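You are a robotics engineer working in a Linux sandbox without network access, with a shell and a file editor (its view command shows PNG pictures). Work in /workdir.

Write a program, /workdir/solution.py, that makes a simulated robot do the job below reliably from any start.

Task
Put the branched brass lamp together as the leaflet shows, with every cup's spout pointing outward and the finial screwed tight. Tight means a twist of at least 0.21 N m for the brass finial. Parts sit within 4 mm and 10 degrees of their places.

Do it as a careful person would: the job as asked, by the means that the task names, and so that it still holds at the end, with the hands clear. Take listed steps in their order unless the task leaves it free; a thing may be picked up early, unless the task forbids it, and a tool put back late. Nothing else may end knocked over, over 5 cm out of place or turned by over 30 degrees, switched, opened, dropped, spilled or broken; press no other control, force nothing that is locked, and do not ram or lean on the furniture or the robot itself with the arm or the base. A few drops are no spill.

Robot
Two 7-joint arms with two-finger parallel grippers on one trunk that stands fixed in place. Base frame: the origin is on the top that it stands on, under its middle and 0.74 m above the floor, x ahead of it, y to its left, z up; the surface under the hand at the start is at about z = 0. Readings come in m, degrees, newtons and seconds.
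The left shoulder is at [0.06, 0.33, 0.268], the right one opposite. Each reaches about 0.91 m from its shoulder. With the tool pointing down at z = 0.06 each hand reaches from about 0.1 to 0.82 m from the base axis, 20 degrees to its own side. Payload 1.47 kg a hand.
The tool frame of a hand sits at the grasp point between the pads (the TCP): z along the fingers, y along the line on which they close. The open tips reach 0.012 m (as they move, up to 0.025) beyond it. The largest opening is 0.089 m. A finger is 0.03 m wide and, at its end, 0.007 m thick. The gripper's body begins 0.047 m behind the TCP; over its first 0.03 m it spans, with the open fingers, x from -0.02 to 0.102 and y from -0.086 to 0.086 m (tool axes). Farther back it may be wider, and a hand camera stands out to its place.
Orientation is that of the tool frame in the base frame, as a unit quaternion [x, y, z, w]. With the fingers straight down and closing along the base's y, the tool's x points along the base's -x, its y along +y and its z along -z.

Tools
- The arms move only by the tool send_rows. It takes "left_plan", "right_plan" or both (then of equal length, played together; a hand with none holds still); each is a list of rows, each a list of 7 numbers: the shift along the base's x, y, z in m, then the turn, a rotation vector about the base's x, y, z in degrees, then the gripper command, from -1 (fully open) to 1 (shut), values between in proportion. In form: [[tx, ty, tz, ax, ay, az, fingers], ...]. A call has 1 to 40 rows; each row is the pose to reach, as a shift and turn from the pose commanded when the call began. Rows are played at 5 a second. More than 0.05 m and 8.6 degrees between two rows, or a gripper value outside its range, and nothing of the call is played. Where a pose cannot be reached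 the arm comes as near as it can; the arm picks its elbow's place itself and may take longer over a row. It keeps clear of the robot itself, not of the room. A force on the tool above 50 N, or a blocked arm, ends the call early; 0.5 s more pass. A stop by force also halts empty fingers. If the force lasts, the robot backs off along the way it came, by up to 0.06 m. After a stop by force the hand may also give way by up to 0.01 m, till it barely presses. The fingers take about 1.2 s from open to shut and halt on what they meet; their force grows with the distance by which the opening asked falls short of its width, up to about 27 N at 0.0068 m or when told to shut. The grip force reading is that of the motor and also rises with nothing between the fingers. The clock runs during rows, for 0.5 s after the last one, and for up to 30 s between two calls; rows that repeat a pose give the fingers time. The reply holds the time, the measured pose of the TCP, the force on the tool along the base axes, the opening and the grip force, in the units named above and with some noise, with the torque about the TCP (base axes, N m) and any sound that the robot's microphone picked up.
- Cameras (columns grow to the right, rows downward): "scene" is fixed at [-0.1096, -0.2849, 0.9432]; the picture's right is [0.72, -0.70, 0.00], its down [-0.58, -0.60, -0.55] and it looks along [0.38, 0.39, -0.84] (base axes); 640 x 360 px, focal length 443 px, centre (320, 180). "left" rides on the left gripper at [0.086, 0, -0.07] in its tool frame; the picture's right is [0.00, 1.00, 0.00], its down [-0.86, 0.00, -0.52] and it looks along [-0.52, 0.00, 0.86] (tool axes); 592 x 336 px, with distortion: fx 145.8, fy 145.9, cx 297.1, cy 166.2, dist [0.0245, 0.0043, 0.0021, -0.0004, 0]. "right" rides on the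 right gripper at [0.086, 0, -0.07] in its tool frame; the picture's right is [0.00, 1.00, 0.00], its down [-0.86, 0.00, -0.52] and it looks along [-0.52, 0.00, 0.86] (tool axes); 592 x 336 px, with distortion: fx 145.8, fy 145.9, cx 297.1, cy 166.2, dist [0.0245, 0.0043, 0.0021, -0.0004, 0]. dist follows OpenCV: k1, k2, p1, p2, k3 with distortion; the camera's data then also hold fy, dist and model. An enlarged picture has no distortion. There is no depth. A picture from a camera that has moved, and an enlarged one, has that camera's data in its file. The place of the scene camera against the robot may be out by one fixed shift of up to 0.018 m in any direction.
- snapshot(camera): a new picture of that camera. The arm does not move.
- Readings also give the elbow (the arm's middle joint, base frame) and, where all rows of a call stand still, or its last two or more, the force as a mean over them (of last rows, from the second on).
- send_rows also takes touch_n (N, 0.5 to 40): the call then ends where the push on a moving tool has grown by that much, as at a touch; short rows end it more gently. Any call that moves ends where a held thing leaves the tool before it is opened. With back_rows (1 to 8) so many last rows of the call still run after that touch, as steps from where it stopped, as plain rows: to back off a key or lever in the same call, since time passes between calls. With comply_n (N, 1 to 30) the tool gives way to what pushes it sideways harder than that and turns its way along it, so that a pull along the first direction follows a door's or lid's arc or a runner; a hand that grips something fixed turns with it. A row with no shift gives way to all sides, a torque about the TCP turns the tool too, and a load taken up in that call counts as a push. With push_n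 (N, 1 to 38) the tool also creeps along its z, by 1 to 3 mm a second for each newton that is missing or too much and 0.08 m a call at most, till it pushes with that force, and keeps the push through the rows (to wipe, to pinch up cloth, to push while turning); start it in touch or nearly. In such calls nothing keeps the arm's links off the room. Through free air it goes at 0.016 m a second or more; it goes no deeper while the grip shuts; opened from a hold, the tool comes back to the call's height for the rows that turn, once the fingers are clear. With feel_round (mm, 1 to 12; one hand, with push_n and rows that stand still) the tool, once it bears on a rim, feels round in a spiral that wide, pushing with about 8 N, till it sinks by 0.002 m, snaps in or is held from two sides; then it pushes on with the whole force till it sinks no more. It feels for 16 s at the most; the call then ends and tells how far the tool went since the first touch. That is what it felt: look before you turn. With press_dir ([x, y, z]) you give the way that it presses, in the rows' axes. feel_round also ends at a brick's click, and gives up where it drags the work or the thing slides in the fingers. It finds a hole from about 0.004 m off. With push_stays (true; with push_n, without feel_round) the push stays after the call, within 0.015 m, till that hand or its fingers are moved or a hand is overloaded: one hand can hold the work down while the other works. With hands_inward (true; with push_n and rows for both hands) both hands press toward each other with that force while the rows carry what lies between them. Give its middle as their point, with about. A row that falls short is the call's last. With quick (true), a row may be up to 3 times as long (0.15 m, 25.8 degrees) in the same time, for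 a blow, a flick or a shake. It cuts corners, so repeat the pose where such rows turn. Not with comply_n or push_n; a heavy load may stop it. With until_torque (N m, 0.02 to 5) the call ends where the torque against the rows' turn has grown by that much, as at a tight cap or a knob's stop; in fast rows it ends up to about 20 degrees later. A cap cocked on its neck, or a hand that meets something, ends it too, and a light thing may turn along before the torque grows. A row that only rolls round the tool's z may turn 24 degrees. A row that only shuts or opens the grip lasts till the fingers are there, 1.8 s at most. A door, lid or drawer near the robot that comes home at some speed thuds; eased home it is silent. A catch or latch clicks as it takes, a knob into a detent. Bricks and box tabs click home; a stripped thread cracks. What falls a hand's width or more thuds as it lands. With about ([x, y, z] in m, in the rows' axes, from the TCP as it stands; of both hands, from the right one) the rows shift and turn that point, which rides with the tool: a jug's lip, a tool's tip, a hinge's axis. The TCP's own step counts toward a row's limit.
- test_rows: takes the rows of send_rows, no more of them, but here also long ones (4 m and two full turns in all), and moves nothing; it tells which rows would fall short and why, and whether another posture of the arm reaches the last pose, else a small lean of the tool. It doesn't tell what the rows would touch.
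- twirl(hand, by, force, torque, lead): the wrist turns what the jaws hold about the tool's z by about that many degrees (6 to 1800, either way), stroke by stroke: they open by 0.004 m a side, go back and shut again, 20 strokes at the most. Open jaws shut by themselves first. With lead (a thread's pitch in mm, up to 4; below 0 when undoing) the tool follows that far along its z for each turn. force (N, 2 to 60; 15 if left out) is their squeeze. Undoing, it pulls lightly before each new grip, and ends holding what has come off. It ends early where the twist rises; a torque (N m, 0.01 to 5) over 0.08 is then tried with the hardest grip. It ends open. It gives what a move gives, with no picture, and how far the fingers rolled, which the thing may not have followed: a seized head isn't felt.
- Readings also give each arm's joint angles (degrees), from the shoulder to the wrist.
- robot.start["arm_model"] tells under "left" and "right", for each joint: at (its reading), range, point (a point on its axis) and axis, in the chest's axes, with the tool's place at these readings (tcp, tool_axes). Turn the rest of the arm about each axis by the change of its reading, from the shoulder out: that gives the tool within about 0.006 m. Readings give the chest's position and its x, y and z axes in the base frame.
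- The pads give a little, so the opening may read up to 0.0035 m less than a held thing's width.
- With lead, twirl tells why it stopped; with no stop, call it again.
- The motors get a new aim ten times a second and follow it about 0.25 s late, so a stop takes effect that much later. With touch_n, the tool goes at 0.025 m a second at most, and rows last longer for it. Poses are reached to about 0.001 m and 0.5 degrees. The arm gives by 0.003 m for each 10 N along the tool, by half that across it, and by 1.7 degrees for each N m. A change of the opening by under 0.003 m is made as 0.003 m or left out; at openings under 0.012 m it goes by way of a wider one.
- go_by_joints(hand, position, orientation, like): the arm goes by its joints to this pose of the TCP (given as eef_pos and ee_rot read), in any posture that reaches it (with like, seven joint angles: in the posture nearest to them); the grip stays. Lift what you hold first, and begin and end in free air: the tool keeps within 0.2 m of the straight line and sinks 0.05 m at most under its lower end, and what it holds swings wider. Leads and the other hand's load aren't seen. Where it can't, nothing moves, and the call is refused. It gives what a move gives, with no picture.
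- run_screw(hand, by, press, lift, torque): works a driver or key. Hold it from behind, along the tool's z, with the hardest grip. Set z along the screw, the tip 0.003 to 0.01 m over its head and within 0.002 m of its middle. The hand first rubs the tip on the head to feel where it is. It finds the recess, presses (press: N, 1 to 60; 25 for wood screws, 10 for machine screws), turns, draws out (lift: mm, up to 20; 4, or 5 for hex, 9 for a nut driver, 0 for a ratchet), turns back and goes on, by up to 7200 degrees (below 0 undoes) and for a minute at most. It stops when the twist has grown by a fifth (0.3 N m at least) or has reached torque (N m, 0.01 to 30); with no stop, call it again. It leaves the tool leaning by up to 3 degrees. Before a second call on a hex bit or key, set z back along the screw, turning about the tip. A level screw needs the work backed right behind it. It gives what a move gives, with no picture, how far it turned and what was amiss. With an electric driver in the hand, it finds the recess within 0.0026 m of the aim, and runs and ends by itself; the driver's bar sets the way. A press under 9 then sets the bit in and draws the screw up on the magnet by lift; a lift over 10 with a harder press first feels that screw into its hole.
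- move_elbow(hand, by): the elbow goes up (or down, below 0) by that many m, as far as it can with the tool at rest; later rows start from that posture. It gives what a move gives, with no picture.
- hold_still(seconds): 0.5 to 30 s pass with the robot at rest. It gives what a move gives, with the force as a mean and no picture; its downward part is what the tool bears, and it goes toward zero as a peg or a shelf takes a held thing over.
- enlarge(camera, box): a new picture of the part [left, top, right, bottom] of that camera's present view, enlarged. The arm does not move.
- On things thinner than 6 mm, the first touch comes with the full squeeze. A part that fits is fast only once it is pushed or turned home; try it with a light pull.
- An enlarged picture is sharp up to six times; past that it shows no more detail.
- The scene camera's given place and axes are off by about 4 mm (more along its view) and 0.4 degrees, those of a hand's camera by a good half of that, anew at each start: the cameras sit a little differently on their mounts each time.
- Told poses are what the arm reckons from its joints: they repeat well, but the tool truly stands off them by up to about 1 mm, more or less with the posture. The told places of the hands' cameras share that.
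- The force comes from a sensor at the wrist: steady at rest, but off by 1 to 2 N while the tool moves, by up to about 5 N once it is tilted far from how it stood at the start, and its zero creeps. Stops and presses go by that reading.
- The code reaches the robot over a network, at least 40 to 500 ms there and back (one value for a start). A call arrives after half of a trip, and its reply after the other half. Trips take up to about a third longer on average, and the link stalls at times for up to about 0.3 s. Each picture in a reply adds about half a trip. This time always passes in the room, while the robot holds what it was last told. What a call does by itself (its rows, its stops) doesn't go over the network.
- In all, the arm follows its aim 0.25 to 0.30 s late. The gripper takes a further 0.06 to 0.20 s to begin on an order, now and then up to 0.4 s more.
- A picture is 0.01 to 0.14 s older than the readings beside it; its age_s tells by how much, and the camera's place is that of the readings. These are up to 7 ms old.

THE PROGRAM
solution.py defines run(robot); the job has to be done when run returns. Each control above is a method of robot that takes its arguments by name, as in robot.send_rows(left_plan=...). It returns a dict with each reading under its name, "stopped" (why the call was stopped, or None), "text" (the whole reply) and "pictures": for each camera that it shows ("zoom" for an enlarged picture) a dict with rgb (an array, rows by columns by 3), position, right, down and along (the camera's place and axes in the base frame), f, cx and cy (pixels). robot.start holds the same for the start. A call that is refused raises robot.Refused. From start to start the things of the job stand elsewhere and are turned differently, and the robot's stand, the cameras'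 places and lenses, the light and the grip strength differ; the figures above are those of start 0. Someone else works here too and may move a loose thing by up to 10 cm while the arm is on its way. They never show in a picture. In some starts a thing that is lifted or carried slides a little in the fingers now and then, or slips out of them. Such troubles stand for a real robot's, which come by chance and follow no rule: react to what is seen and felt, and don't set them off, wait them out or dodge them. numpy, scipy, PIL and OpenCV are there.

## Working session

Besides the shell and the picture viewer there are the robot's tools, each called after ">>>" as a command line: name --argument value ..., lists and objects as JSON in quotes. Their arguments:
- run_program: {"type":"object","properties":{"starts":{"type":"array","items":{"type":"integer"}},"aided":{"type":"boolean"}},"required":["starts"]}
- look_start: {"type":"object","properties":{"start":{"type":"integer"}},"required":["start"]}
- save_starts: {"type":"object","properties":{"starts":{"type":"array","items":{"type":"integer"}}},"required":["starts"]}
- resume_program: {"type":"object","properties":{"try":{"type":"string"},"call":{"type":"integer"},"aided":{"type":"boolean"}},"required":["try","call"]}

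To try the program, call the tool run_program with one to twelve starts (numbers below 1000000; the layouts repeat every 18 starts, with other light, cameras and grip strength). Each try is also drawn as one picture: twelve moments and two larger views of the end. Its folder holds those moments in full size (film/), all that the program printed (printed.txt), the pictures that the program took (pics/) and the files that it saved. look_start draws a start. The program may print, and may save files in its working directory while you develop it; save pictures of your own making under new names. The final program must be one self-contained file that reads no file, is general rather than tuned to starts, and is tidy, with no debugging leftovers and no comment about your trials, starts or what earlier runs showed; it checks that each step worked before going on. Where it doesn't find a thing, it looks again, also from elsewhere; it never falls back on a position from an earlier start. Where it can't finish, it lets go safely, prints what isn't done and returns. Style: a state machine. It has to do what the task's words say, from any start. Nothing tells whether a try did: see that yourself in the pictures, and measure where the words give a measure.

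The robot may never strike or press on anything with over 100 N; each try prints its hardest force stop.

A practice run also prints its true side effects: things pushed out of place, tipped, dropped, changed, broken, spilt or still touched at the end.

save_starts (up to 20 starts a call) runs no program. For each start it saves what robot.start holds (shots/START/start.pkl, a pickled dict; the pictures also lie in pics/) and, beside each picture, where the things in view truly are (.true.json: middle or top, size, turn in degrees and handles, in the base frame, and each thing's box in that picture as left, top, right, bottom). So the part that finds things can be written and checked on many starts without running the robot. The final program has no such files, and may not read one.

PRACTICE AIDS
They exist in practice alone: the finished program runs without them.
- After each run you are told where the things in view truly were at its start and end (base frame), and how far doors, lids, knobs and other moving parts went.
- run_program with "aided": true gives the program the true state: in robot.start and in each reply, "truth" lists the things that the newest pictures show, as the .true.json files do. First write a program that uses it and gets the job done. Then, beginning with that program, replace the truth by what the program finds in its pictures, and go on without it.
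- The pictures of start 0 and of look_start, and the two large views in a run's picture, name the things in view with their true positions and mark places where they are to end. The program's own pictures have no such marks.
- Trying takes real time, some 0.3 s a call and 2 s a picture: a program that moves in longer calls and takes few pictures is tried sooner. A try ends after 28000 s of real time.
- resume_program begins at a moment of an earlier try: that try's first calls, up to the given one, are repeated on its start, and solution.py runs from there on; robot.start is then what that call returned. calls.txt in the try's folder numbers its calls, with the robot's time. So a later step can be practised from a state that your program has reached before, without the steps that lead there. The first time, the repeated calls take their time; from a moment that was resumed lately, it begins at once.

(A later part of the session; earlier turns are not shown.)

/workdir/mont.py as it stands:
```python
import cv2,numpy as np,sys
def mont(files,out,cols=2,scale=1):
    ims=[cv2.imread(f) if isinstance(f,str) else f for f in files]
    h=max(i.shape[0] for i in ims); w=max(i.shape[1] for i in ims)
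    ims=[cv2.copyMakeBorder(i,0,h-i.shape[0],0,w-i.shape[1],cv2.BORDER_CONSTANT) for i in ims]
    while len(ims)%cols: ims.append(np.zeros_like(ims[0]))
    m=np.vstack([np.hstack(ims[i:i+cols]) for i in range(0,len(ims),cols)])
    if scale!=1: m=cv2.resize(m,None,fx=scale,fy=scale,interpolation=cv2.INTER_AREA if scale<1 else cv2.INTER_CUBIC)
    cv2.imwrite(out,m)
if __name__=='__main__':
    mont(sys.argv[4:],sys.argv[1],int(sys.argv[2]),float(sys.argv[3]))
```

```bash
cd /workdir; cat src/30*.py src/70*.py
```

```text
# ---------------------------------------------------------------- the gripper and the things, in mm

MOUNT = Pose([0.086, 0, -0.07], turn(EY, -31.17) @ turn(UP, 90))


def tip_reach(width):
    """How far the fingertips stand beyond the TCP at an opening."""
    return float(np.interp(width / MM, [0, 15, 30, 45, 60, 75, 88.8], [24.6, 25.1, 24.8, 23.4, 21, 17.1, 12.2])) * MM


def rounded(x, y, corner):
    """The outline of a rectangle with rounded corners."""
    centres = [(x[1] - corner, y[1] - corner), (x[0] + corner, y[1] - corner),
               (x[0] + corner, y[0] + corner), (x[1] - corner, y[0] + corner)]
    return [(u + corner * np.cos(a), v + corner * np.sin(a))
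            for k, (u, v) in enumerate(centres) for a in np.radians(90 * k + np.array([0, 30, 60, 90]))]


def fingers(width):
    tip = tip_reach(width) / MM
    pieces = []
    for side in (-1, 1):
        for half, z, y, corner in [(14.7, (tip - 44.8, tip - 1.4), (0, 2.2), 2.7),
                                   (15, (tip - 46, tip + 0.1), (2.2, 7.35), 2.15),
                                   (8.2, (tip - 50, tip - 10), (7.35, 13.7), 3.2)]:
            pieces.append(loft([[(u, side * (width / MM / 2 + face), v) for u, v in rounded((-half, half), z, corner)]
                                for face in y]))
    return Shape(pieces, crease=120)


def hand_boxes(width):
    """Boxes round the hand, in its tool frame: four for the fingers, then the rest."""
    tip, gap = tip_reach(width) / MM, width / MM / 2
    wide = max(63, gap + 42)
    boxes = [((-x, x), sorted((side * (gap + y[0]), side * (gap + y[1]))), z) for x, y, z in
             [(15, (0, 7.4), (tip - 46, tip)), (8.2, (7.4, 13.7), (tip - 46, tip - 10)),
              (14, (0, 22), (tip - 52, tip - 36))] for side in (-1, 1)]
    boxes += [((-20, 20), (-wide, wide), (-80, min(tip - 50, -47))), ((-30, 30), (-50, 50), (-80, -47)),
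              ((-20, 20), (gap + 14, wide), (-50, tip - 50)), ((-20, 20), (-wide, -gap - 14), (-50, tip - 50)),
              ((-45, 45), (-63, 63), (-170, -80)), ((-57, -30), (-19, 19), (-120, -79)),
              ((76, 111), (-13, 13), (-100, -64)), ((35, 90), (-13, 13), (-130, -84))]
    return np.array(boxes) * MM


def bored(profile, n=40):
    """A turned part with a bore for the rod, chamfered below."""
    return lathe([(4.55, 1.2), (5.75, 0), *profile, (4.55, profile[-1][1]), (4.55, 1.3)], n)


def spout(a, r, z):
    return 9.8 * np.exp(-np.abs(wrap(np.degrees(a))) / 14.65) * np.clip((z - 16.7) / 15.6, 0, 1) ** 1.26 * (r > 12)


def dish_points(a, r, z):
    return 8.2 * np.exp(-np.abs((np.degrees(a) + 36) % 72 - 36) / 6.4) * np.clip((z - 5) / 9.2, 0, 1) * (r > 30)


def rod(start):
    return lathe([(3.8, z) for z in np.linspace(start, 235.1, 5)] + [(2.65, 236)], 24)


def tray(side, holders):
    """A tray with two bars on one side and round holders for the cups."""
    rings = [[(x, y, z) for x, y in rounded((d - 135, 135 - d), (d - 145, 145 - d), 16 - d)]
             for d, z in [(1, 0), (0, 12), (3, 12), (4, 4)]]
    return Shape([loft(rings), box((-105, 35), sorted((14 * side, 36 * side)), (4, 25.5)),
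                  box((-105, 35), sorted((80 * side, 96 * side)), (4, 17.5)),
                  *[lathe([(16, 4), (16, 19)], 24, at) for at in holders]])


class Hold:
    """Where a part can be gripped: a point (x, z), the width there and how far the fingertips go past it.

    The part is round about its z there, unless across gives the direction in which the fingers have to close.
    spins are the turns of the hand about that z, each with a price.
    """

    def __init__(self, x, z, width, depth, across=EY, spins=None):
        self.point, self.width, self.depth = np.array([x, 0, z]) * MM, width * MM, depth * MM
        self.axes = swing(EY, across)
        self.spins = spins or dict.fromkeys(range(0, 360, 15), 0)


class Kind:
    """A sort of thing.

    symmetry: how often it looks alike in a turn (0: round); seat: its height on the rod;
    lean: how many degrees the hand may lean while it fits the part.
    """

    def __init__(self, name, shape, symmetry=0, seat=None, holds=(), lean=55, spacing=0.003):
        self.name, self.shape, self.symmetry = name, shape, symmetry
        self.seat, self.holds, self.lean = seat, holds, lean
        self.cloud = shape.cloud(spacing)


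ROD_TOP = 0.236
THREAD_PITCH = 1.25
TRAY_FLOOR = 0.004
HOLES = [Pose(20 * MM * (towards(a) + UP), turn(UP, a)) for a in range(0, 360, 60)]
HOLE_RIM = 4.2 * MM * np.array([(1, 1, 0), (-1, 1, 0), (-1, -1, 0), (1, -1, 0)])
SOCKET = Pose(np.array([75.9, 0, 17]) * MM)
MAKESHIFT = {0: 3, 180: 3}

FOOT = Kind('foot', Shape([lathe([(73.6, 0), (73.6, 5.2), (70.7, 7.6), (65.5, 8.3), (63.6, 12.8), (55.9, 14.8),
                                  (27.8, 23.4), (19.9, 32.4), (21.2, 34.5), (19, 40)], 72), rod(39)]), spacing=0.004)
THICK_STEM = Kind('thick stem', Shape([bored([(18, 0), (17.7, 4.1), (12.2, 7.4), (12.5, 9.3), (20.7, 17), (20.7, 28.9),
                                              (12, 38.3), (11.6, 41.5), (16.8, 45.8), (17.1, 50)])]),
                  seat=0.040, holds=[Hold(0, 23, 41.4, 10)])
HUB = Kind('hub', Shape([bored([(26, 0), (29, 3), (29, 19.4), (28.4, 20)], 48)], [h(HOLE_RIM) / MM for h in HOLES]),
           symmetry=6, seat=0.090, holds=[Hold(0, 11.5, 58, 6)])
SLIM_STEM = Kind('slim stem', Shape([bored([(12.3, 0), (12.4, 5.8), (8.9, 10.1), (10.3, 31.7), (15.7, 41.4),
                                            (15.6, 52.2), (10.5, 56.5), (11, 60)])]),
                 seat=0.110, holds=[Hold(0, 47, 31.4, 11)])
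ARM = Kind('arm', Shape([sweep([(0.4, 4), (1.1, 11.3), (2, 15.7), (3.5, 18.5), (6, 21), (14.1, 24.7), (17.8, 25.4),
                                (21.7, 24.8), (25.6, 23.2), (28.8, 20), (35.6, 8.3), (38, 4.4), (41.7, 1.5),
                                (45.1, -0.2), (65, -4.3), (68, -4.5), (70.9, -3.3), (73.6, -0.8), (74.9, 3.3),
                                (75.8, 12.3)]),
                         sweep([(0, -15), (0, 0.5)], 3.87, 3.9, 0.5), box((-4.1, 7.9), (-4.5, 4.5), (0, 4.5)),
                         lathe([(6.2, 12), (11.4, 17.2), (11.4, 30.9), (9.45, 30.9), (9.45, 17)], 32, (75.9, 0))],
                        crease=60),
           symmetry=1, lean=25, spacing=0.0025,
           holds=[Hold(75.9, 24, 22.8, 9, spins={side + off: abs(off) / 20 for side in (90, 270)
                                                 for off in (-30, -15, -5, 0, 5, 15, 30)}),
                  Hold(30, 17, 7.7, 10, spins=MAKESHIFT),
                  Hold(33.5, 11.6, 10.7, 4, across=(0.79, 0, 0.62), spins=MAKESHIFT),
                  Hold(1.9, -2, 12, 3.5, across=EX, spins=MAKESHIFT),
                  Hold(72, 11.2, 39.4, 3, across=UP, spins=MAKESHIFT)])
CUP = Kind('cup', Shape([lathe([(7, 0), (8, 1), (8, 16.7), (19.2, 21.9), (20.7, 25.9), (20.7, 32.3), (18.7, 32.3),
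                                (18.2, 25.9), (10, 21.9)], 72, bulge=spout)]),
           symmetry=1, holds=[Hold(0, 29, 41.4, 9), Hold(0, 7, 16, 6)], lean=25)
RING = Kind('ring', Shape([bored([(11.4, 0), (20.6, 2.8), (20.5, 11.3), (10.4, 14)])]),
            seat=0.170, holds=[Hold(0, 7, 41, 5.5)])
DISH = Kind('dish', Shape([lathe([(4.55, 1.2), (5.75, 0), (20, 0), (42, 5), (48.3, 14.2), (46.1, 14.2), (40, 6),
                                  (12.25, 4), (12.25, 24), (4.55, 24), (4.55, 1.3)], 90, bulge=dish_points)]),
            symmetry=5, seat=0.184, holds=[Hold(0, 15, 24.5, 7)])
BEAD = Kind('bead', Shape([bored([(10, 0), (14.2, 3.4), (14.2, 12.7), (10.2, 16)])]),
            seat=0.208, holds=[Hold(0, 8, 28.4, 5.5)])
FINIAL = Kind('finial', Shape([lathe([(4.55, 10), (4.55, 1.2), (5.75, 0), (11.1, 0), (11, 5), (16, 11.2),
                                      (15.9, 23.5), (7.1, 34.4), (8.9, 40.7), (1.5, 63.3)])], crease=35),
              seat=0.224, holds=[Hold(0, 17, 32, 9), Hold(0, 23, 32, 6, spins=MAKESHIFT)], lean=1)
LEAFLET_ORDER = [THICK_STEM, HUB, SLIM_STEM, *6 * [ARM], *6 * [CUP], RING, DISH, BEAD, FINIAL]

ROD_TIP = Kind('tip of the rod', Shape([rod(205)]))
TRAYS = [Kind('tray', tray(1, [(-94.3, -108), (-94.3, -35), (-27.4, -40)])),
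         Kind('tray', tray(-1, [(-94.3, 108), (-94.3, 35), (-27.4, 70)]))]
HOLDER = Kind('cup holder', Shape([lathe([(16, 0), (16, 15)])]))
LEAFLET = Kind('leaflet', Shape([loft([[(0, y, 3), (149, y, 261), (195, y, 0)] for y in (-210, 210)])]), spacing=0.008)
WALL = Kind('wall', Shape([box((195, 200), (-900, 900), (0, 700))]), spacing=0.025)
POST = Kind('post', Shape([lathe([(50, 0), (50, 110)]),
                           loft([[(x + dx, y, z) for x, y in rounded((-25, 25), (-25, 25), 20)]
                                 for dx, z in [(0, 110), (-180, 800)]])]), spacing=0.008)
PEDESTAL = Kind('pedestal', Shape([lathe([(64, 0), (64, 12), (48, 16), (50, 180), (50, 320)])]), spacing=0.006)
SHOULDER = Kind('shoulder', Shape([loft([[(x, y, z) for x, y in rounded((-135, 135), (-75, 75), 60)]
                                         for z in (170, 430)])]), spacing=0.008)


class Thing:
    def __init__(self, kind, pose):
        self.kind, self.pose = kind, pose

    @property
    def middle(self):
        return self.pose(self.kind.shape.middle)

    @property
    def body(self):
        return self.kind.shape, self.pose

    @property
    def points(self):
        return self.pose(self.kind.cloud)


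def around(thing, margin=0.01):
    """The corners of a box round a thing."""
    points = thing.kind.shape.points
    return thing.pose(corners(*np.c_[points.min(0) - margin, points.max(0) + margin]))


# ---------------------------------------------------------------- what is known of the table

class Table:
    """The things on the table; the foot and the parts that are fitted to it make up the lamp."""

    def __init__(self, shoulders):
        self.things = [Thing(POST, Pose())] + [Thing(PEDESTAL, Pose(level(p))) for p in shoulders]
        self.lamp = []

    def of(self, *kinds):
        return [thing for thing in self.things if thing.kind in kinds]

    def loose(self, *kinds):
        return [thing for thing in self.of(*kinds) if thing not in self.lamp]

    def fitted(self, *kinds):
        return [thing for thing in self.lamp if thing.kind in kinds]

    def forget(self, thing):
        self.things.remove(thing)
        self.lamp = [part for part in self.lamp if part is not thing]

    @property
    def foot(self):
        return self.lamp[0]

    def floor(self, points):
        """The height of the table or of the tray under some points."""
        within = [np.all(np.abs(tray.pose.inv()(points)[..., :2]) < (0.135, 0.145), -1) for tray in self.of(*TRAYS)]
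        return TRAY_FLOOR * np.any(within, 0)

    def ground(self, thing):
        """Raise a part that seems to be sunk into the floor; of poses that look alike, give it the handiest."""
        if thing.kind in (RING, BEAD) and thing.pose.tilt > 90:
            thing.pose = thing.pose.turned(turn(thing.pose.R[:, 0], 180), thing.middle)
        if not thing.kind.symmetry and 30 < thing.pose.tilt < 150:
            thing.pose = thing.pose * Pose(R=turn(UP, heading(thing.pose.R[2])))
        points = thing.points
        thing.pose = thing.pose.shifted((self.floor(points) - points[:, 2]).max(initial=0) * UP)

    def seats(self, kind):
        """The poses in the lamp that are meant for a kind of part."""
        if kind is ARM:
            return [hub.pose * hole for hub in self.fitted(HUB) for hole in HOLES]
        if kind is CUP:
            return [arm.pose * SOCKET for arm in self.fitted(ARM)]
        return [Pose(level(self.foot.pose.p) + kind.seat * UP)]

    def places(self, kind):
        """The seats that are still open; a part on the rod may be turned in any way."""
        if kind.seat:
            return [Pose(self.seats(kind)[0].p, turn(UP, spin)) for spin in range(0, 360, 15)]
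        return [seat for seat in self.seats(kind)
                if all(np.linalg.norm(thing.pose.p - seat.p) > 0.01 for thing in self.fitted(kind))]

    def sits_right(self, kind, pose):
        return any(np.linalg.norm(level(pose.p - seat.p)) < 0.005 and -0.007 < pose.p[2] - seat.p[2] < 0.003
                   and (pose.tilt if kind.seat else pose.degrees_to(seat)) < 7.5 for seat in self.seats(kind))

    def covered(self, thing):
        """Whether a loose part lies on top of a thing."""
        points = thing.points
        plan = cKDTree(points[:, :2])
        for other in self.loose(*LEAFLET_ORDER):
            apart, nearest = plan.query(other.points[:, :2])
            over = apart < 0.0015
            higher = other.points[over, 2] - points[nearest[over], 2]
            if other is not thing and len(higher) > 3 and np.median(higher) > 0:
                return True
        return False

    def neighbours(self, things):
        """The loose parts that lie close to some things, the closest first."""
        tree = cKDTree(np.vstack([thing.points for thing in things]))
        gaps = {other: tree.query(other.points)[0].min() for other in self.loose(*LEAFLET_ORDER) if other not in things}
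        return sorted((other for other in gaps if gaps[other] < 0.04), key=gaps.get)

    def measure(self, views, thing, doubt, guess=None, tries=40, slack=0.001):
        """Fit a thing to views in which the other things may hide it."""
        others = [other.body for other in self.things if other is not thing and other.kind is not WALL
                  and not (other.kind is FOOT and thing.kind is ROD_TIP)]
        result = fit(views, thing.kind.shape, guess or thing.pose, doubt, others, tries, slack * (len(views) > 1))
        TRACE('measure', thing, views, result)
        return result

    def refit(self, views, thing, loosely=True):
        """Correct the pose of a thing, which may also have rolled, tipped or spun; returns whether it is found."""
        upright = thing.pose.tilt < 3 and thing.kind is not ARM
        tight = spread([0.003, 0.003, 0.0007], [0.3, 0.3, 3]) if upright else spread([0.003, 0.003, 0.0015], 3)
        result = self.measure(views, thing, tight)
        if loosely and result.found < 0.96 and thing.kind in (CUP, HUB, DISH):
            doubt = tight + spread(0, [0, 0, 9], result.pose.R)
            result = best_fit([result] + [self.measure(views, thing, doubt, result.pose * Pose(R=turn(UP, spin)), 16)
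                                          for spin in spins(thing.kind)])
        if loosely and result.found < 0.75:
            result = best_fit([result, self.measure(views, thing, spread([0.004, 0.004, 0.003], 8))])
        if result.found > 0.62:
            thing.pose = result.pose
        return result.found > 0.62

    def move_lamp(self, to):
        shift = level(to - self.foot.pose.p)
        for thing in self.lamp:
            thing.pose = thing.pose.shifted(shift)

    def move_hub(self, pose):
        """Give the hub a new pose; its arms and cups go with it."""
        change = pose * self.fitted(HUB)[0].pose.inv()
        for thing in self.fitted(HUB, ARM, CUP):
            thing.pose = change * thing.pose

    def foot_guesses(self, zones):
        """Where the foot may stand: where it stood, else wherever the views show enough brass."""
        yield from [foot.pose.p for foot in self.fitted(FOOT)]
        guesses = [guess for views, low, high in zones
                   for guess in Hull(views, 'brass', low, high, self.of(LEAFLET)).guesses(FOOT, False)]
        yield from [thing.pose.p for _, thing in sorted(guesses, key=lambda guess: -guess[0])[:6]]

    def follow_lamp(self, zones, views):
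        """Find where the lamp stands and how its hub is turned; returns whether it was found."""
        before = [foot.pose.p for foot in self.fitted(FOOT)]
        for guess in self.foot_guesses(zones):
            if not self.lamp:
                self.lamp = [Thing(FOOT, Pose())]
                self.things.append(self.foot)
            self.move_lamp(guess)
            result = self.measure(showing(views, self.foot), self.foot, spread([0.004, 0.004, 0.002], [0.3, 0.3, 0]))
            if result.found > 0.7:
                self.move_lamp(result.pose.p)
                for hub in self.fitted(HUB):
                    self.follow_hub(views, hub.pose)
                return True
        for place in before:
            self.move_lamp(place)
        return False

    def follow_hub(self, views, start):
        def turn_hub(spin):
            self.move_hub(Pose(start.p, turn(UP, spin) @ start.R))
            return np.mean([self.measure(showing(views, part), part, spread(0.002, [0.3, 0.3, 2])).found
                            for part in self.fitted(HUB, ARM)])

        if turn_hub(0) < 0.8:
            turn_hub(max(sorted(range(-30, 30, 5), key=abs), key=turn_hub))

    def check_lamp(self, views):
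        """Strike off the fitted parts that are gone or askew, and take on those that have fallen into their places."""
        for thing in self.lamp[1:]:
            result = self.measure(showing(views, thing), thing, spread(0.002, [1, 1, 4]))
            askew = thing.kind is CUP and not self.sits_right(CUP, Pose(thing.pose.p, result.pose.R))
            if result.count > 60 and (result.found < 0.45 or askew):
                self.forget(thing)
        for kind in dict.fromkeys(LEAFLET_ORDER):
            for seat in self.places(kind)[:1 if kind.seat else 6]:
                if kind in lacking(LEAFLET_ORDER, self.things):
                    self.look_in_seat(views, kind, seat)
            if kind in lacking(LEAFLET_ORDER, self.lamp):
                break

    def look_in_seat(self, views, kind, seat):
        trials = [Thing(kind, seat * Pose(R=turn(UP, spin))) for spin in ([0] if kind is ARM else spins(kind))]
        doubt = spread(0.002, [1, 1, 3 if kind is ARM else 8])
        best = best_fit(self.measure(showing(views, trial), trial, doubt) for trial in trials)
        if best.found > 0.75:
            thing = Thing(kind, Pose(seat.p, best.pose.R))
            self.things.append(thing)
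            if self.sits_right(kind, thing.pose):
                self.lamp.append(thing)

    def spots(self, space, thing, R):
        """Poses at which a part, turned so or about the vertical from that, has free floor in easy reach."""
        edges = np.vstack([flat.points for flat in self.of(FOOT, *TRAYS)])
        low, high = edges.min(0) - [0.08, 0.18, 0], edges.max(0) + [0.14, 0, 0]
        grid = corners(np.arange(low[0], high[0], 0.01), np.arange(low[1], high[1], 0.01), [0])
        room = cKDTree(level(space.points[space.points[:, 2] < 0.1])).query(grid)[0]
        reach, from_lamp, away = (np.linalg.norm(level(grid - p), axis=1) for p in
                                  (space.hand.chain.point[0], self.foot.pose.p, thing.middle))
        merit = np.minimum(room, 0.08) - 0.3 * np.maximum(np.abs(reach - 0.42) - 0.1, 0) - 0.02 * away
        merit[(room < 0.03) | (from_lamp < 0.18) | (away < 0.03)] = -1
        centre = level(R @ thing.kind.shape.middle) + (thing.kind.cloud @ R[2]).min() * UP
        poses = []
        while merit.max() > -0.1 and len(poses) < 60:
            spot = grid[merit.argmax()]
            spot = spot + self.floor(spot) * UP
            merit[np.linalg.norm(level(grid - spot), axis=1) < 0.05] = -1
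            turned = [Pose(spot - centre, R).turned(turn(UP, spin), spot) for spin in range(0, 360, 30)]
            poses += [pose for pose in turned if space.tree.query(pose(thing.kind.cloud[::5]))[0].min() > 0.02]
        return poses
```

```bash
cd /workdir; cat src/10*.py src/60*.py; cat exp/log.py
```

```text
from functools import lru_cache

import cv2
import numpy as np
from scipy.linalg import block_diag
from scipy.spatial import cKDTree
from scipy.spatial.transform import Rotation

MM = 0.001
EX, EY, UP = np.eye(3)


# ---------------------------------------------------------------- geometry

def unit(v):
    v = np.asarray(v, float)
    return v / np.maximum(np.linalg.norm(v, axis=-1, keepdims=True), 1e-12)


def turn(axis, degrees):
    return Rotation.from_rotvec(unit(axis) * np.radians(degrees)).as_matrix()


def square(R):
    """The rotation nearest to a rounded matrix."""
    return Rotation.from_matrix(R).as_matrix()


def heading(v):
    return float(np.degrees(np.arctan2(v[1], v[0])))


def towards(degrees):
    return turn(UP, degrees)[:, 0]


def wrap(degrees):
    return (degrees + 180.0) % 360.0 - 180.0


def angle(a, b):
    return float(np.degrees(np.arccos(np.clip(unit(a) @ unit(b), -1, 1))))


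def swing(a, b):
    """The smallest rotation that takes direction a to direction b."""
    axis = np.cross(a, b)
    if np.linalg.norm(axis) < 1e-9:
        axis = np.cross(a, EX if abs(unit(a)[0]) < 0.9 else EY)
    return turn(axis, angle(a, b))


def level(v):
    return np.asarray(v, float) * [1, 1, 0]


def corners(x, y, z):
    return np.array([(u, v, w) for u in x for v in y for w in z])


class Pose:
    """A rigid transform: position p and rotation matrix R."""

    def __init__(self, p=(0, 0, 0), R=np.eye(3)):
        self.p = np.array(p, float)
        self.R = np.array(R, float)

    def __call__(self, points):
        return np.asarray(points) @ self.R.T + self.p

    def __mul__(self, other):
        return Pose(self(other.p), self.R @ other.R)

    def inv(self):
        return Pose(-self.R.T @ self.p, self.R.T)

    def shifted(self, by):
        return Pose(self.p + by, self.R)

    def turned(self, R, about):
        return Pose(R @ (self.p - about) + about, R @ self.R)

    def degrees_to(self, other):
        return float(np.degrees(Rotation.from_matrix(other.R @ self.R.T).magnitude()))

    @property
    def tilt(self):
        return angle(self.R[:, 2], UP)

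    @property
    def yaw(self):
        return heading(self.R[:, 0])


# ---------------------------------------------------------------- the robot

WIDEST = 0.089
JAW_ROOM = 0.011
PICTURE = np.array([592, 336])


class Trouble(Exception):
    """A step did not work out."""


def facing(azimuth, tilt=0.0):
    """Tool axes pointing down, the camera toward an azimuth; a positive tilt lowers the camera."""
    return turn(UP, azimuth) @ turn(EY, tilt) @ np.diag([1.0, -1, -1])


def between(start, goal, count):
    """Poses along the straight way to a goal."""
    spin = Rotation.from_matrix(goal.R @ start.R.T).as_rotvec()
    return [Pose(start.p + t * (goal.p - start.p), Rotation.from_rotvec(t * spin).as_matrix() @ start.R)
            for t in np.arange(1, count + 1) / count]


class Link:
    """Calls the robot and keeps its newest readings."""

    def __init__(self, robot):
        self.robot = robot
        self.readings = dict(robot.start)

    def __call__(self, control, **arguments):
        try:
            reply = getattr(self.robot, control)(**arguments)
        except self.robot.Refused as refusal:
            raise Trouble(f'{control} was refused: {refusal}') from None
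        self.readings.update(reply)
        return reply


class Hand:
    """One arm with its gripper and camera."""

    def __init__(self, link, name):
        self.link, self.name = link, name
        self.side = 1 if name == 'left' else -1
        start = link.readings
        chest = Pose(start['chest position'], square(np.transpose(start['chest axes'])))
        self.chain = Chain(start['arm_model'][name], chest)
        self.optics = start['pictures'][name]
        self.mount = MOUNT
        self.bias = np.zeros(3)
        self.opening = WIDEST
        self.held = None
        self.hold = None
        self.grasp = None
        self.failed = []

    def read(self, what):
        return np.array(self.link.readings[f'{self.name}_{what}'], float)

    @property
    def pose(self):
        return Pose(self.read('eef_pos') + self.bias, Rotation.from_quat(self.read('ee_rot')).as_matrix())

    @property
    def joints(self):
        return self.read('joint angles')

    @property
    def width(self):
        return float(self.read('width'))

    @property
    def empty(self):
        return self.width < 0.003

    def rows(self, poses, start):
        jaws = float(np.clip(1 - 2 * self.opening / WIDEST, -1, 1))
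        return {f'{self.name}_plan': [
            [*(pose.p - start.p).tolist(),
             *Rotation.from_matrix(pose.R @ start.R.T).as_rotvec(degrees=True).tolist(), jaws] for pose in poses]}

    def order(self, control, **arguments):
        """Give an order that moves the hand; returns why the robot stopped, if it did."""
        stopped = self.link(control, **arguments)['stopped']
        if self.held and (self.empty or 'left the tool' in (stopped or '')):
            raise Trouble(f'the {self.held.kind.name} slipped')
        return stopped

    def follow(self, poses, **options):
        start = self.pose
        for k in range(0, len(poses), 40):
            stopped = self.order('send_rows', **self.rows(poses[k:k + 40], start), **options)
            if stopped:
                return stopped
            start = poses[k:k + 40][-1]
        return None

    def line(self, goal, step):
        start = self.pose
        return between(start, goal, int(max(np.linalg.norm(goal.p - start.p) / step, start.degrees_to(goal) / 8)) + 1)

    def approach(self, goal, step=0.03):
        """Go straight toward a pose through free air; returns whether the arm could reach it."""
        stopped = self.follow(self.line(goal, step) + [goal])
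        if stopped:
            raise Trouble(f'the {self.name} arm was stopped: {stopped}')
        return np.linalg.norm(self.pose.p - goal.p) < 0.01

    def glide(self, goal, step=0.03):
        if not self.approach(goal, step):
            raise Trouble(f'the {self.name} hand fell short of its goal')

    def feel(self, goal, newtons, step=0.005):
        """Go straight toward a pose until something keeps pushing back; returns how far short the hand is."""
        way, short = unit(goal.p - self.pose.p), np.linalg.norm(goal.p - self.pose.p)
        for _ in range(5):
            stopped = self.follow(self.line(goal, step) + [goal], touch_n=newtons)
            before, short = short, float((goal.p - self.pose.p) @ way)
            if not stopped or short < 0.0005 or before - short < 0.001:
                break
        return short

    def swing_to(self, joints):
        """Go to a posture by the joints, in pieces short enough to keep to the expected way."""
        start = self.joints
        count = int(np.abs(joints - start)[:6].max() / 50) + 1
        for piece in np.linspace(start, joints, count + 1)[1:]:
            p, R = self.chain.forward(piece)[:2]
            stopped = self.order('go_by_joints', hand=self.name, position=p[0].tolist(), like=piece.tolist(),
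                                 orientation=Rotation.from_matrix(R[0]).as_quat().tolist())
            if stopped:
                raise Trouble(f'the {self.name} arm was stopped: {stopped}')

    def twirl(self, degrees, torque):
        """Turn what is between the fingers along its thread; returns whether the torque was reached, and the turn."""
        reply = self.link('twirl', hand=self.name, by=degrees, force=20, torque=torque,
                          lead=float(np.copysign(THREAD_PITCH, degrees)))
        self.opening = self.width
        return 'rose to the torque' in (reply['stopped'] or ''), abs(reply.get('fingers rolled', 0))

    def set_jaws(self, opening):
        self.opening = min(opening, WIDEST)
        self.follow([self.pose])

    def release(self):
        """Open the fingers clear of what they hold."""
        self.held = None
        self.set_jaws(self.hold.width + JAW_ROOM)

    def calibrate(self):
        """Find where the camera sits on the hand, from how it sees the fingers."""
        view = self.look(self.pose(corners((-0.018, 0.018), (-0.06, 0.06), (-0.03, 0.015))))
        view.fingers = []
        doubt = spread([0.003, 0.003, 0.005], [0.1, 0.1, 0.3], view.camera.R)
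        result = fit([view], fingers(self.width), view.tool, doubt, tries=100)
        if result.found > 0.45:
            self.mount = result.pose.inv() * view.camera
        return result.found > 0.45

    def match(self, view, guess, slide, degrees):
        """Fit the held part to a view; it may have slid and turned only as the pads allow."""
        across, along, view.load = view.tool.R[:, 1], guess.R @ self.hold.axes[:, 2], []
        axes = square(np.c_[np.cross(across, along), across, along])
        return fit([view], self.held.kind.shape, guess,
                   spread([slide, 0.0005, slide], [degrees / 4, degrees, degrees], axes))

    def regard(self, view):
        """Measure from a view how the held part lies in the fingers, however it has slid or swivelled."""
        part, kind = view.tool * self.grasp, self.held.kind
        slid = [part.shifted(-slide * UP) for slide in (-0.004, 0, 0.004, 0.008, 0.012)]
        swivelled = [guess.turned(turn(view.tool.R[:, 1], lean) @ turn(part.R[:, 2], spin), guess(self.hold.point))
                     for guess in slid[1::2] for lean in (0, -20, 20, -45, 45)
                     for spin in {ARM: (0, -20, 20, -40, 40), CUP: spins(CUP)}.get(kind, [0])]
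        result = self.match(view, part, 0.001, 1.5)
        for guesses, good in [(slid, 0.88), (swivelled, 0.86)]:
            if result.found < good:
                rough = best_fit(self.match(view, guess, 0.003, 6) for guess in guesses)
                result = best_fit([result, self.match(view, rough.pose, 0.002, 3)])
        TRACE('regard', self, view, result)
        if result.found < 0.65:
            raise Trouble(f'the {kind.name} is not seen in the fingers')
        self.grasp = view.tool.inv() * result.pose
        view.load = [(kind.shape, result.pose)]

    def check_load(self, least=3):
        """Look at the held part and measure it anew."""
        self.regard(self.look(around(Thing(self.held.kind, self.load)), least))

    def find_load(self):
        """Look widely round the fingers for the held part; returns whether it is seen."""
        try:
            self.regard(self.look(self.pose(corners((-0.06, 0.06), (-0.1, 0.1), (-0.02, 0.09))), 2.5))
        except Trouble:
            return False
        return True

    @property
    def load(self):
        """The pose of the held part."""
        return self.pose * self.grasp

    def bringing(self, pose):
        """The tool pose that brings the held part to a pose."""
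        return pose * self.grasp.inv()

    def balls(self, joints):
        """The middles of balls that cover the arm from its elbow on, for each posture."""
        points = self.chain.forward(joints)[2]
        forearm = [points[:, 3] + t * (points[:, 4] - points[:, 3]) for t in np.linspace(0, 1, 7)]
        return np.stack(forearm + [points[:, 6]], 1)

    def look(self, points, least=2.0):
        """A picture of the points, enlarged at least so many times and pieced together if need be."""
        q = (self.pose * MOUNT).inv()(points)
        middle = np.array([self.optics['cx'], self.optics['cy']])
        pixels = np.clip(self.optics['f'] * q[:, :2] / np.maximum(q[:, 2:], 0.02) + middle, 0, PICTURE)
        low, high = pixels.min(0), pixels.max(0)
        overlap = 5
        counts = np.maximum(np.ceil((high - low - overlap) / (PICTURE / least - overlap)), 1).astype(int)
        size = PICTURE * max((((high - low - overlap) / counts + overlap) / PICTURE).max(), 1 / 6)
        span = np.minimum(counts * (size - overlap) + overlap, PICTURE)
        corner = np.clip((low + high - span) / 2, 0, PICTURE - span)
        tiles = []
        for place in np.ndindex(*counts):
            at = corner + (span - size) * place / np.maximum(counts - 1, 1)
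            box = np.clip([at, at + size], 0, PICTURE).ravel().tolist()
            tiles.append(self.link('enlarge', camera=self.name, box=box)['pictures']['zoom'])
        told = Pose(tiles[0]['position'], square(np.transpose([tiles[0][k] for k in ('right', 'down', 'along')])))
        tool = told * MOUNT.inv()
        self.bias = tool.p - self.read('eef_pos')
        view = View(*stitch(tiles), tool, self.mount, self.width)
        if self.held:
            view.load = [(self.held.kind.shape, tool * self.grasp)]
        return view




import builtins, pickle, time
np.set_printoptions(precision=4, suppress=True, linewidth=200)
_LOG = open('log.txt', 'w')
_VIEWS, _LINK, _STATES, _CALLS = [], [], [], [0]
STOP = lambda job, state: False
def log(*a): builtins.print(('%6.1f #%d' % (_LINK[0].readings['time'], _CALLS[0])) if _LINK else '', *a, file=_LOG, flush=True)
def print(*a): log('PRINT', *a); builtins.print(*a)
def mm(v): return np.round(np.asarray(v) * 1e3, 1)
def rv(R): return np.round(Rotation.from_matrix(R).as_rotvec(degrees=True), 1)
_call = Link.__call__; _LAST = ['left']
def _logged_call(self, control, **k):
    if not _LINK: _LINK.append(self)
    _CALLS[0] += 1
    r = _call(self, control, **k)
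    h = k.get('hand') or ('left' if 'left_plan' in k else 'right' if 'right_plan' in k else _LAST[0]); _LAST[0] = h
    if r.get('stopped') or 'push_n' in k or control in ('twirl', 'hold_still') or 'sound' in r:
        log('   call', control, {a: b for a, b in k.items() if 'plan' not in a and a not in ('like', 'position', 'orientation')}, mm(r[h + '_eef_pos']), 'F', r[h + '_ft_force'], 'M', r[h + '_moment'], 'w', r[h + '_width'],
            '|', (r.get('stopped') or '').replace('the force on the tool changed by as much as was asked', 'TOUCH').split('; the commanded')[0].replace('stopped in ', '').replace(' (left hand)', '').replace(' (right hand)', ''),
            {a: b for a, b in r.items() if not a.startswith(('left', 'right', 'chest', 'stopped')) and a not in ('text', 'stopped', 'time', 'pictures', 'truth')} or '')
    return r
Link.__call__ = _logged_call
_look = Hand.look
def _logged_look(self, points, *a, **k):
    v = _look(self, points, *a, **k)
    n = len(_VIEWS); v.number = n
    cv2.imwrite('v%03d.png' % n, v.rgb[:, :, ::-1])
    _VIEWS.append(dict(f=v.f, centre=v.centre, tool=(v.tool.p, v.tool.R), mount=(self.mount.p, self.mount.R), hand=self.name, width=self.width,
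                       held=self.held and (self.held.kind.name, _P(self.grasp)), fits=[],
                       time=self.link.readings['time'], truth=self.link.readings.get('truth'), joints=self.joints))
    return v
Hand.look = _logged_look
class _Stop(Exception): pass
_CPU = [time.process_time()]
def TRACE(what, *a):
    if what == 'state':
        job, state = a
        if not _STATES: pickle.dump({k: v for k, v in job.hand.link.readings.items()}, open('start.pkl', 'wb'))
        _STATES.append((_CALLS[0], dump_state(job, state.__name__)))
        pickle.dump(_STATES, open('states.pkl', 'wb')); pickle.dump(_VIEWS, open('views.pkl', 'wb'))
        extra = ''
        if state.__name__ in ('pick', 'thread', 'plug') and job.stance:
            s = job.stance; extra = 'price %.1f lean %.0f az %.0f q %s' % (s.price, np.degrees(np.arcsin(-s.pose.R[2, 0])), s.pose.yaw, np.round(s.joints))
        if state.__name__ == 'pick': extra += ' at %s tilt %.0f hold %d' % (mm(job.thing.middle), job.thing.pose.tilt, job.thing.kind.holds.index(s.hold))
        log('STATE', state.__name__, job.hand.name, job.thing and job.thing.kind.name, len(job.table.lamp), 'cpu %.1f' % (time.process_time() - _CPU[0]), extra); _CPU[0] = time.process_time()
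        if STOP(job, state.__name__): raise _Stop
    elif what == 'measure':
        thing, views, r = a
        for v in views: _VIEWS[v.number]['fits'].append((_NAMES[thing.kind], _P(r.pose)))
        m = thing.kind.shape.middle
        log('   fit', thing.kind.name, [v.number for v in views], 'found %.2f n %d' % (r.found, r.count), mm(r.pose(m)), 'moved', mm(r.pose(m) - thing.pose(m)), rv(r.pose.R @ thing.pose.R.T))
    elif what == 'regard':
        h, v, r = a
        _VIEWS[v.number]['fits'].append((h.held.kind.name, _P(r.pose)))
        g = v.tool.inv() * r.pose; k = h.held.kind
        log('   regard', k.name, v.number, 'found %.2f n %d' % (r.found, r.count), 'grip', mm(g(h.hold.point)), 'moved', mm(g(h.hold.point) - h.grasp(h.hold.point)), rv(g.R @ h.grasp.R.T), 'w', mm(h.width))
    elif what == 'find':
        best = max(a[1], default=(0, ''))
        if best[0] > 0.6: log('   find %.2f' % a[0], best, mm(a[2].middle), 'tilt %.0f yaw %.0f' % (a[2].pose.tilt, a[2].pose.yaw))
    elif what in ('entry', 'round', 'seated'):
        job, place, short = a; h = job.hand
        log('  ', what, 'off', mm(h.load.p - place.p), rv(h.load.R @ place.R.T), 'short', mm(short), 'F', h.read('ft_force'), 'M', h.read('moment'))
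    else: log('  ', what, *a)
_run = run
RESUME = None
def run(robot):
    try:
        if RESUME:
            import base64
            calls, start, state = pickle.loads(base64.b64decode(RESUME))
            class R:
                def __getattr__(self, k): return getattr(robot, k)
            r = R(); r.start = {**start, **{k: v for k, v in robot.start.items() if k != 'pictures'}}
            _CALLS[0] = calls
            job = Job(r); job.run(load_state(job, state))
        else: _run(robot)
    except _Stop: pass
    finally: pickle.dump(_VIEWS, open('views.pkl', 'wb'))
```

```bash
cd /workdir; cat t19.py; cat dev.py | head -60; cat src/40*.py | sed -n 1,215p
```

```text
exec(open('dev.py').read())
def show(run,s,ns,out='m0.png',h=420,cols=3):
    V=views(run,s); ims=[]
    for n in ns:
        v=V[n]; v.load=[]
        im=draw(v,[(KINDS[k].shape,Pose(*p)) for k,p in v.info['fits'] if k in KINDS])
        cv2.putText(im,str(n),(5,20),0,.7,(255,255,255),2)
        k=min(640/im.shape[1],h/im.shape[0]); im=cv2.resize(im,None,fx=k,fy=k,interpolation=cv2.INTER_AREA)
        c=np.zeros((h,640,3),np.uint8); c[:im.shape[0],:im.shape[1]]=im[:h,:640]; ims.append(c)
    while len(ims)%cols: ims.append(ims[0]*0)
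    cv2.imwrite(out,np.vstack([np.hstack(ims[i:i+cols]) for i in range(0,len(ims),cols)]))
if __name__=='__main__':
    show(sys.argv[1],sys.argv[2],[int(a) for a in sys.argv[3:]],cols=2)
import glob,os,sys,time
for _f in sorted(glob.glob('/workdir/src/[0-9]*.py')): exec(compile(open(_f).read(),_f,'exec'))
import pickle
exec(open('/workdir/exp/state.py').read())
TRACE=lambda *a:None
from mont import mont
np.set_printoptions(precision=4,suppress=True,linewidth=200)
def load(run,name='log.pkl'): return pickle.load(open(glob.glob(f'/workdir/runs/{run}*')[0]+'/'+name,'rb'))
def told(pic):
    return Pose(pic['position'],Rotation.from_matrix(np.array([pic['right'],pic['down'],pic['along']]).T).as_matrix())
def draw(view,items,im=None,gain=1.3,up=1,others=()):
    if im is None:
        im=np.clip(view.rgb[:,:,::-1]*float(gain),0,255).astype(np.uint8)
        if up!=1: im=cv2.resize(im,None,fx=up,fy=up,interpolation=cv2.INTER_CUBIC)
    for shape,pose in items:
        e=Edges(view,shape,pose,0.001,others)
        ok=(e.strength*np.exp(-.5*(e.offset/1.3)**2)).max(1)>.2 if len(e.points) else []
        for p,k in zip(e.pixels,ok):
            cv2.circle(im,tuple(int(x) for x in np.round(((p+.5)*up-.5)*16)),16,(255,255,0) if k else (0,0,255),-1,cv2.LINE_AA,4)
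    return im
def ortho(view,o,ex,ey,xr,yr,res=0.0001,grid=0.005,gain=1.0):
    xs=np.arange(xr[0],xr[1],res); ys=np.arange(yr[1],yr[0],-res)
    P=np.array(o)+xs[None,:,None]*np.array(ex)+ys[:,None,None]*np.array(ey)
    uv=view.project(P)[0].astype(np.float32)
    im=cv2.remap(np.clip(view.rgb[:,:,::-1]*float(gain),0,255).astype(np.uint8),uv,None,cv2.INTER_CUBIC)
    if grid:
        ov=im.copy()
        for x in np.arange(np.ceil(xr[0]/grid),xr[1]/grid)*grid:
            u=int(round((x-xr[0])/res)); cv2.line(ov,(u,0),(u,im.shape[0]),(255,255,255),1)
            for I in (im,ov): cv2.putText(I,'%d'%round(x*1e3),(u+1,12),0,.35,(0,255,255),1)
        for y in np.arange(np.ceil(yr[0]/grid),yr[1]/grid)*grid:
            v=int(round((yr[1]-y)/res)); cv2.line(ov,(0,v),(im.shape[1],v),(255,255,255),1)
            for I in (im,ov): cv2.putText(I,'%d'%round(y*1e3),(1,v-2),0,.35,(0,255,255),1)
        im=cv2.addWeighted(im,.7,ov,.3,0)
    return im
def toolpose(l,h=None):
    h=h or l['hand']; return Pose(l['r'][h+'_eef_pos'],Rotation.from_quat(l['r'][h+'_ee_rot']).as_matrix())
from scipy.optimize import least_squares
def shapefit(make,v0,obs,prior=1.0,rounds=3,free=None,reach=0.0015):
    """obs: list of (views, pose, doubt or None, key); fits shape parameters and poses."""
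    v=np.array(v0,float); v0=v.copy(); poses=[o[1] for o in obs]
    for rd in range(rounds):
        rows=[]
        for i,(views,_,D,key) in enumerate(obs):
            sh=make(v,key); shs=[make(v+0.05*np.eye(len(v))[j],key) for j in range(len(v))]
            if D is not None and rd==0: poses[i]=fit(views,sh,poses[i],D).pose
            for w in views:
                e=Edges(w,sh,poses[i],reach,count=500)
                if not len(e.points): continue
                def pts(s):
                    en=poses[i](s.points[sh.edges[e.edge]]); return en[:,0]+e.share[:,None]*(en[:,1]-en[:,0])
                Js=np.array([((pts(s)-e.points)*e.pull).sum(1)/0.05 for s in shs]).T
                Jp=np.zeros((len(Js),6*len(obs)))
                if D is not None: Jp[:,6*i:6*i+6]=np.c_[e.pull,np.cross(e.points-poses[i](sh.middle),e.pull)]@D
                rows.append((np.c_[Js*prior,Jp],e.offset,e.strength))
        J=np.vstack([r[0] for r in rows]); off=np.vstack([r[1] for r in rows]); st=np.vstack([r[2] for r in rows])**2
        x=np.zeros(J.shape[1]); x0=np.r_[(v-v0)/prior,np.zeros(6*len(obs))]
        for wd in np.geomspace(4 if rd==0 else 2,1.2,15):
            miss=off-(J@x)[:,None]; W=st*np.exp(-.5*(miss/wd)**2); W/=W.sum(1,keepdims=True)+.1
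            x+=np.linalg.solve(.25/wd**2*(J.T*W.sum(1))@J+np.eye(len(x)),.25/wd**2*(W*miss).sum(1)@J-(x+x0))
# ---------------------------------------------------------------- pictures

def stitch(tiles):
    """One picture, its focal length and its centre from enlargements taken at one place."""
    f = float(tiles[0]['f'])
    centres = [np.array([tile['cx'], tile['cy']], float) - 0.5 for tile in tiles]
    if len(tiles) == 1:
        return np.asarray(tiles[0]['rgb']), f, centres[0]
    scales = [f / tile['f'] for tile in tiles]
    low = np.min([-k * c for k, c in zip(scales, centres)], 0)
    high = np.max([k * (PICTURE - 2 - c) for k, c in zip(scales, centres)], 0)
    size = tuple((high - low).astype(int).tolist())
    total, weights = 0, 0
    for tile, k, c in zip(tiles, scales, centres):
        warp = np.c_[k * np.eye(2), -k * c - low]
        rgb = np.asarray(tile['rgb'], np.float32)
        inward = cv2.distanceTransform(np.pad(np.ones(rgb.shape[:2], np.uint8), 1), cv2.DIST_L1, 3)[1:-1, 1:-1]
        weight = cv2.warpAffine(inward, warp, size)[..., None] + 1e-4
        total = total + weight * cv2.warpAffine(rgb, warp, size, borderMode=cv2.BORDER_REPLICATE)
        weights = weights + weight
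    return np.round(total / weights).astype(np.uint8), f, -low


class View:
    """An undistorted picture with the pose of its camera (x right, y down, z along)."""

    def __init__(self, rgb, f, centre, tool, mount, opening):
        self.rgb, self.f, self.centre = rgb, f, centre
        self.tool, self.camera = tool, tool * mount
        self.fingers = [(fingers(opening), tool)]
        self.load = []
        self.size = np.array(self.rgb.shape[1::-1])
        smooth = cv2.GaussianBlur(self.rgb.astype(np.float32), (0, 0), 0.9)
        self.tone = np.log(smooth + 14)

    def project(self, points):
        q = (np.asarray(points) - self.camera.p) @ self.camera.R
        depth = np.maximum(q[..., 2], 1e-3)
        return self.f * q[..., :2] / depth[..., None] + self.centre, depth

    def inside(self, pixels, margin=0):
        return np.all((pixels >= margin) & (pixels <= self.size - 1 - margin), axis=-1)

    def ray(self, pixels):
        q = (np.asarray(pixels, float) - self.centre) / self.f
        return unit(np.concatenate([q, np.ones_like(q[..., :1])], -1) @ self.camera.R.T)

    def on_level(self, pixels, z):
        ray = self.ray(pixels)
        return self.camera.p + ray * ((z - self.camera.p[2]) / ray[..., 2:])

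    def likeness(self, colour, known):
        """How much each pixel looks like brass or like a blue tray; far below 0 on the hand and on known shapes."""
        yellow = self.tone @ np.array([0.6, 0.4, -1], np.float32)
        yellow -= np.median(yellow[(yellow > -0.1) & (yellow < 0.4)])
        result = np.clip((yellow - 0.15) / 0.22 if colour == 'brass' else (-yellow - 0.2) / 0.2, 0, 1)
        result = cv2.morphologyEx(result, cv2.MORPH_CLOSE, np.ones((7, 7), np.uint8))
        covered = np.zeros(result.shape, np.uint8)
        for shape, pose in [*self.fingers, *self.load, *known]:
            corners = pose(shape.points)[shape.faces]
            pixels, depth = self.project(corners[self.faces_front(shape, pose)])
            for face in np.round(pixels[depth.min(1) > 0.02]).astype(np.int32):
                cv2.fillConvexPoly(covered, face, 1)
        return np.where(cv2.dilate(covered, np.ones((5, 5), np.uint8)), np.float32(-100), result)

    def faces_front(self, shape, pose):
        eye = pose.inv()(self.camera.p)
        return np.einsum('ij,ij->i', shape.normals, eye - shape.points[shape.faces[:, 0]]) > 0

    def flattened(self, image, corner, cell, size):
        """An image of this view, laid on a level grid; far below 0 outside it."""
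        lens = np.array([[self.f, 0, self.centre[0]], [0, self.f, self.centre[1]], [0, 0, 1]])
        warp = lens @ self.camera.R.T @ np.c_[cell * EY, cell * EX, corner - self.camera.p]
        return cv2.warpPerspective(image, warp, (int(size[1]), int(size[0])), borderValue=-100,
                                   flags=cv2.INTER_LINEAR | cv2.WARP_INVERSE_MAP)

    def hidden(self, points, shape, pose, slack=0.0012):
        """Which points have the shape between them and the camera."""
        pixels, depth = self.project(points)
        result = np.zeros(len(pixels), bool)
        flat, far = self.project(pose(shape.points))
        if far.min() > depth.max() or np.any(flat.min(0) > pixels.max(0)) or np.any(flat.max(0) < pixels.min(0)):
            return result
        faces = shape.faces[self.faces_front(shape, pose)]
        flat, far = flat[faces], far[faces]
        keep = far.min(1) > 0.002
        flat, far = flat[keep], far[keep]
        low, high = flat.min(1), flat.max(1)
        i, t = np.nonzero((pixels[:, None, 0] >= low[:, 0]) & (pixels[:, None, 0] <= high[:, 0])
                          & (pixels[:, None, 1] >= low[:, 1]) & (pixels[:, None, 1] <= high[:, 1]))
        d = flat[t] - pixels[i, None]
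        e = np.roll(d, -1, axis=1)
        share = np.roll(d[..., 0] * e[..., 1] - d[..., 1] * e[..., 0], -1, axis=1)
        total = share.sum(1, keepdims=True)
        share = share / np.where(np.abs(total) < 1e-9, np.inf, total)
        covered = (share.min(1) > 1e-6) & ((share / far[t]).sum(1) * (depth[i] - slack) > 1)
        result[i[covered]] = True
        return result


class Edges:
    """The edges that a shape at a pose should show in a view, and the true ones near each."""

    CHOICES = 6

    def __init__(self, view, shape, pose, reach, others=(), count=260):
        eye = pose.inv()(view.camera.p)
        self.scale = view.f / max(view.project(pose(shape.middle))[1], 0.03)
        spacing = max(3.0 / self.scale, 12 * shape.radius / count)
        edge, share, rim = shape.outline(eye, spacing)
        ends = pose(shape.points[shape.edges[edge]])
        points = ends[:, 0] + share[:, None] * (ends[:, 1] - ends[:, 0])
        pixels, depth = view.project(points)
        along = unit(view.project(points + 1e-4 * unit(ends[:, 1] - ends[:, 0]))[0] - pixels)
        normal = np.c_[along[:, 1], -along[:, 0]]
        outward = view.project(points + 1e-4 * shape.flanks[edge].sum(1) @ pose.R.T)[0] - pixels
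        normal *= np.where(np.einsum('ij,ij->i', normal, outward) < 0, -1, 1)[:, None]
        keep = np.flatnonzero(view.inside(pixels, 4) & (depth > 0.02))
        for other, place in [(shape, pose), *others, *view.fingers, *view.load]:
            if len(keep):
                keep = keep[~view.hidden(points[keep], other, place)]
        self.view, self.edge, self.share, self.rim = view, edge[keep], share[keep], rim[keep]
        self.points, self.pixels, self.normal = points[keep], pixels[keep], normal[keep]
        q = (self.pixels - view.centre) / view.f
        self.pull = (np.c_[self.normal, -np.einsum('ij,ij->i', self.normal, q)]
                     @ view.camera.R.T) * (view.f / depth[keep])[:, None]
        self.offset = np.zeros((len(keep), self.CHOICES))
        self.strength = np.zeros((len(keep), self.CHOICES))
        if len(keep):
            self.search(int(np.clip(reach * self.scale, 5, 70)))

    def search(self, reach):
        steps = np.arange(-reach - 2, reach + 3)
        along = np.c_[-self.normal[:, 1], self.normal[:, 0]]
        line = self.pixels[:, None] + steps[:, None] * self.normal[:, None]
        tone = 0
        for side in (-2, 0, 2):
            at = (line + side * along[:, None]).astype(np.float32)
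            tone = tone + cv2.remap(self.view.tone, at, None, cv2.INTER_LINEAR,
                                    borderMode=cv2.BORDER_REPLICATE) / 3
        slope = (tone[:, 2:] - tone[:, :-2]) / 2
        grey = slope.mean(2)
        change = np.sqrt(grey ** 2 + 3 * ((slope - grey[..., None]) ** 2).mean(2))
        before, here, after = change[:, :-2], change[:, 1:-1], change[:, 2:]
        peak = np.where((here >= before) & (here > after), np.maximum(here - 0.012, 0), 0)
        exact = steps[2:-2] + np.clip(0.5 * (before - after) / np.minimum(before - 2 * here + after, -1e-9), -1, 1)
        best = np.argsort(-peak, axis=1)[:, :self.CHOICES]
        self.offset = np.take_along_axis(exact, best, 1)
        peak = np.take_along_axis(peak, best, 1)
        self.strength = peak / (peak + 0.035)


class Fit:
    """The result of fitting a shape: its pose, the share of its edges that were found and how many should show."""

    def __init__(self, pose, found, count):
        self.pose, self.found, self.count = pose, found, count


def best_fit(fits):
    return max(fits, key=lambda result: result.found - 1.5 / np.sqrt(result.count + 1))


def spread(shift, degrees, axes=np.eye(3)):
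    """How far a guessed pose may be off: a matrix that takes unit noise to a shift and a turn."""
    result = np.zeros((6, 6))
    result[:3, :3] = axes * np.maximum(np.broadcast_to(shift, 3), 1e-6)
    result[3:, 3:] = axes * np.radians(np.maximum(np.broadcast_to(degrees, 3), 1e-3))
    return result


def fit(views, shape, guess, doubt, others=(), tries=40, slack=0.0):
    """Move a shape from a guessed pose, within the doubt about it, until its edges match the views.

    others are shapes with poses that may hide it; slack is how far the views may disagree.
    """
    pivot = guess(shape.middle)
    reach = 2.5 * (np.linalg.norm(doubt[:3], 2) + 0.5 * shape.radius * np.linalg.norm(doubt[3:], 2) + slack)
    rng = np.random.default_rng(1)
    size = 6 + 2 * len(views) * (slack > 0)
    state, pose = np.zeros(size), guess
    for stage in range(3):
        sets = [Edges(view, shape, pose, reach, others) for view in views]
        count = sum(len(s.points) for s in sets)
        if count < 12:
            return Fit(guess, 0.0, count)
        about = pivot + doubt[:3] @ state[:6]
        J = np.vstack([np.c_[s.pull, np.cross(s.points - about, s.pull)] for s in sets]) @ doubt
        if slack:
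            J = np.c_[J, block_diag(*[slack * s.scale * s.normal for s in sets])]
        offset = np.vstack([s.offset for s in sets]) - (J[:, 6:] @ state[6:])[:, None]
        strength = np.vstack([s.strength for s in sets])
        widest = max(reach * max(s.scale for s in sets) / 4, 1.5)
        starts = np.zeros((tries if stage == 0 else max(tries // 4, 1), size))
        starts[1:, :6] = rng.normal(size=(len(starts) - 1, 6))
        if stage:
            starts[1:] *= np.minimum(1, widest / np.maximum(np.sqrt((J ** 2).mean(0)), 1e-6))
        for width in np.geomspace(min(widest, 12), 1.0, 14):
            miss = offset - (starts @ J.T)[..., None]
            weight = strength * np.exp(-0.5 * (miss / width) ** 2)
            weight /= weight.sum(2, keepdims=True) + 0.15
            trust = 0.25 / width ** 2
            normal = trust * (J.T * weight.sum(2)[:, None]) @ J + np.eye(size)
            force = trust * (weight * miss).sum(2) @ J - (state + starts)
            starts += np.linalg.solve(normal, force[..., None])[..., 0]
        miss = offset - (starts @ J.T)[..., None]
        match = (strength * np.exp(-0.5 * (miss / 1.3) ** 2)).max(2)
        best = np.argmax(match.sum(1) - ((state + starts) ** 2).sum(1))
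        state = state + starts[best]
        step = doubt @ state[:6]
        pose = guess.turned(Rotation.from_rotvec(step[3:]).as_matrix(), pivot).shifted(step[:3])
        reach = max(reach / 3, 0.0012 + 2 * slack)
    return Fit(pose, float((match[best] > 0.2).mean()), count)
```

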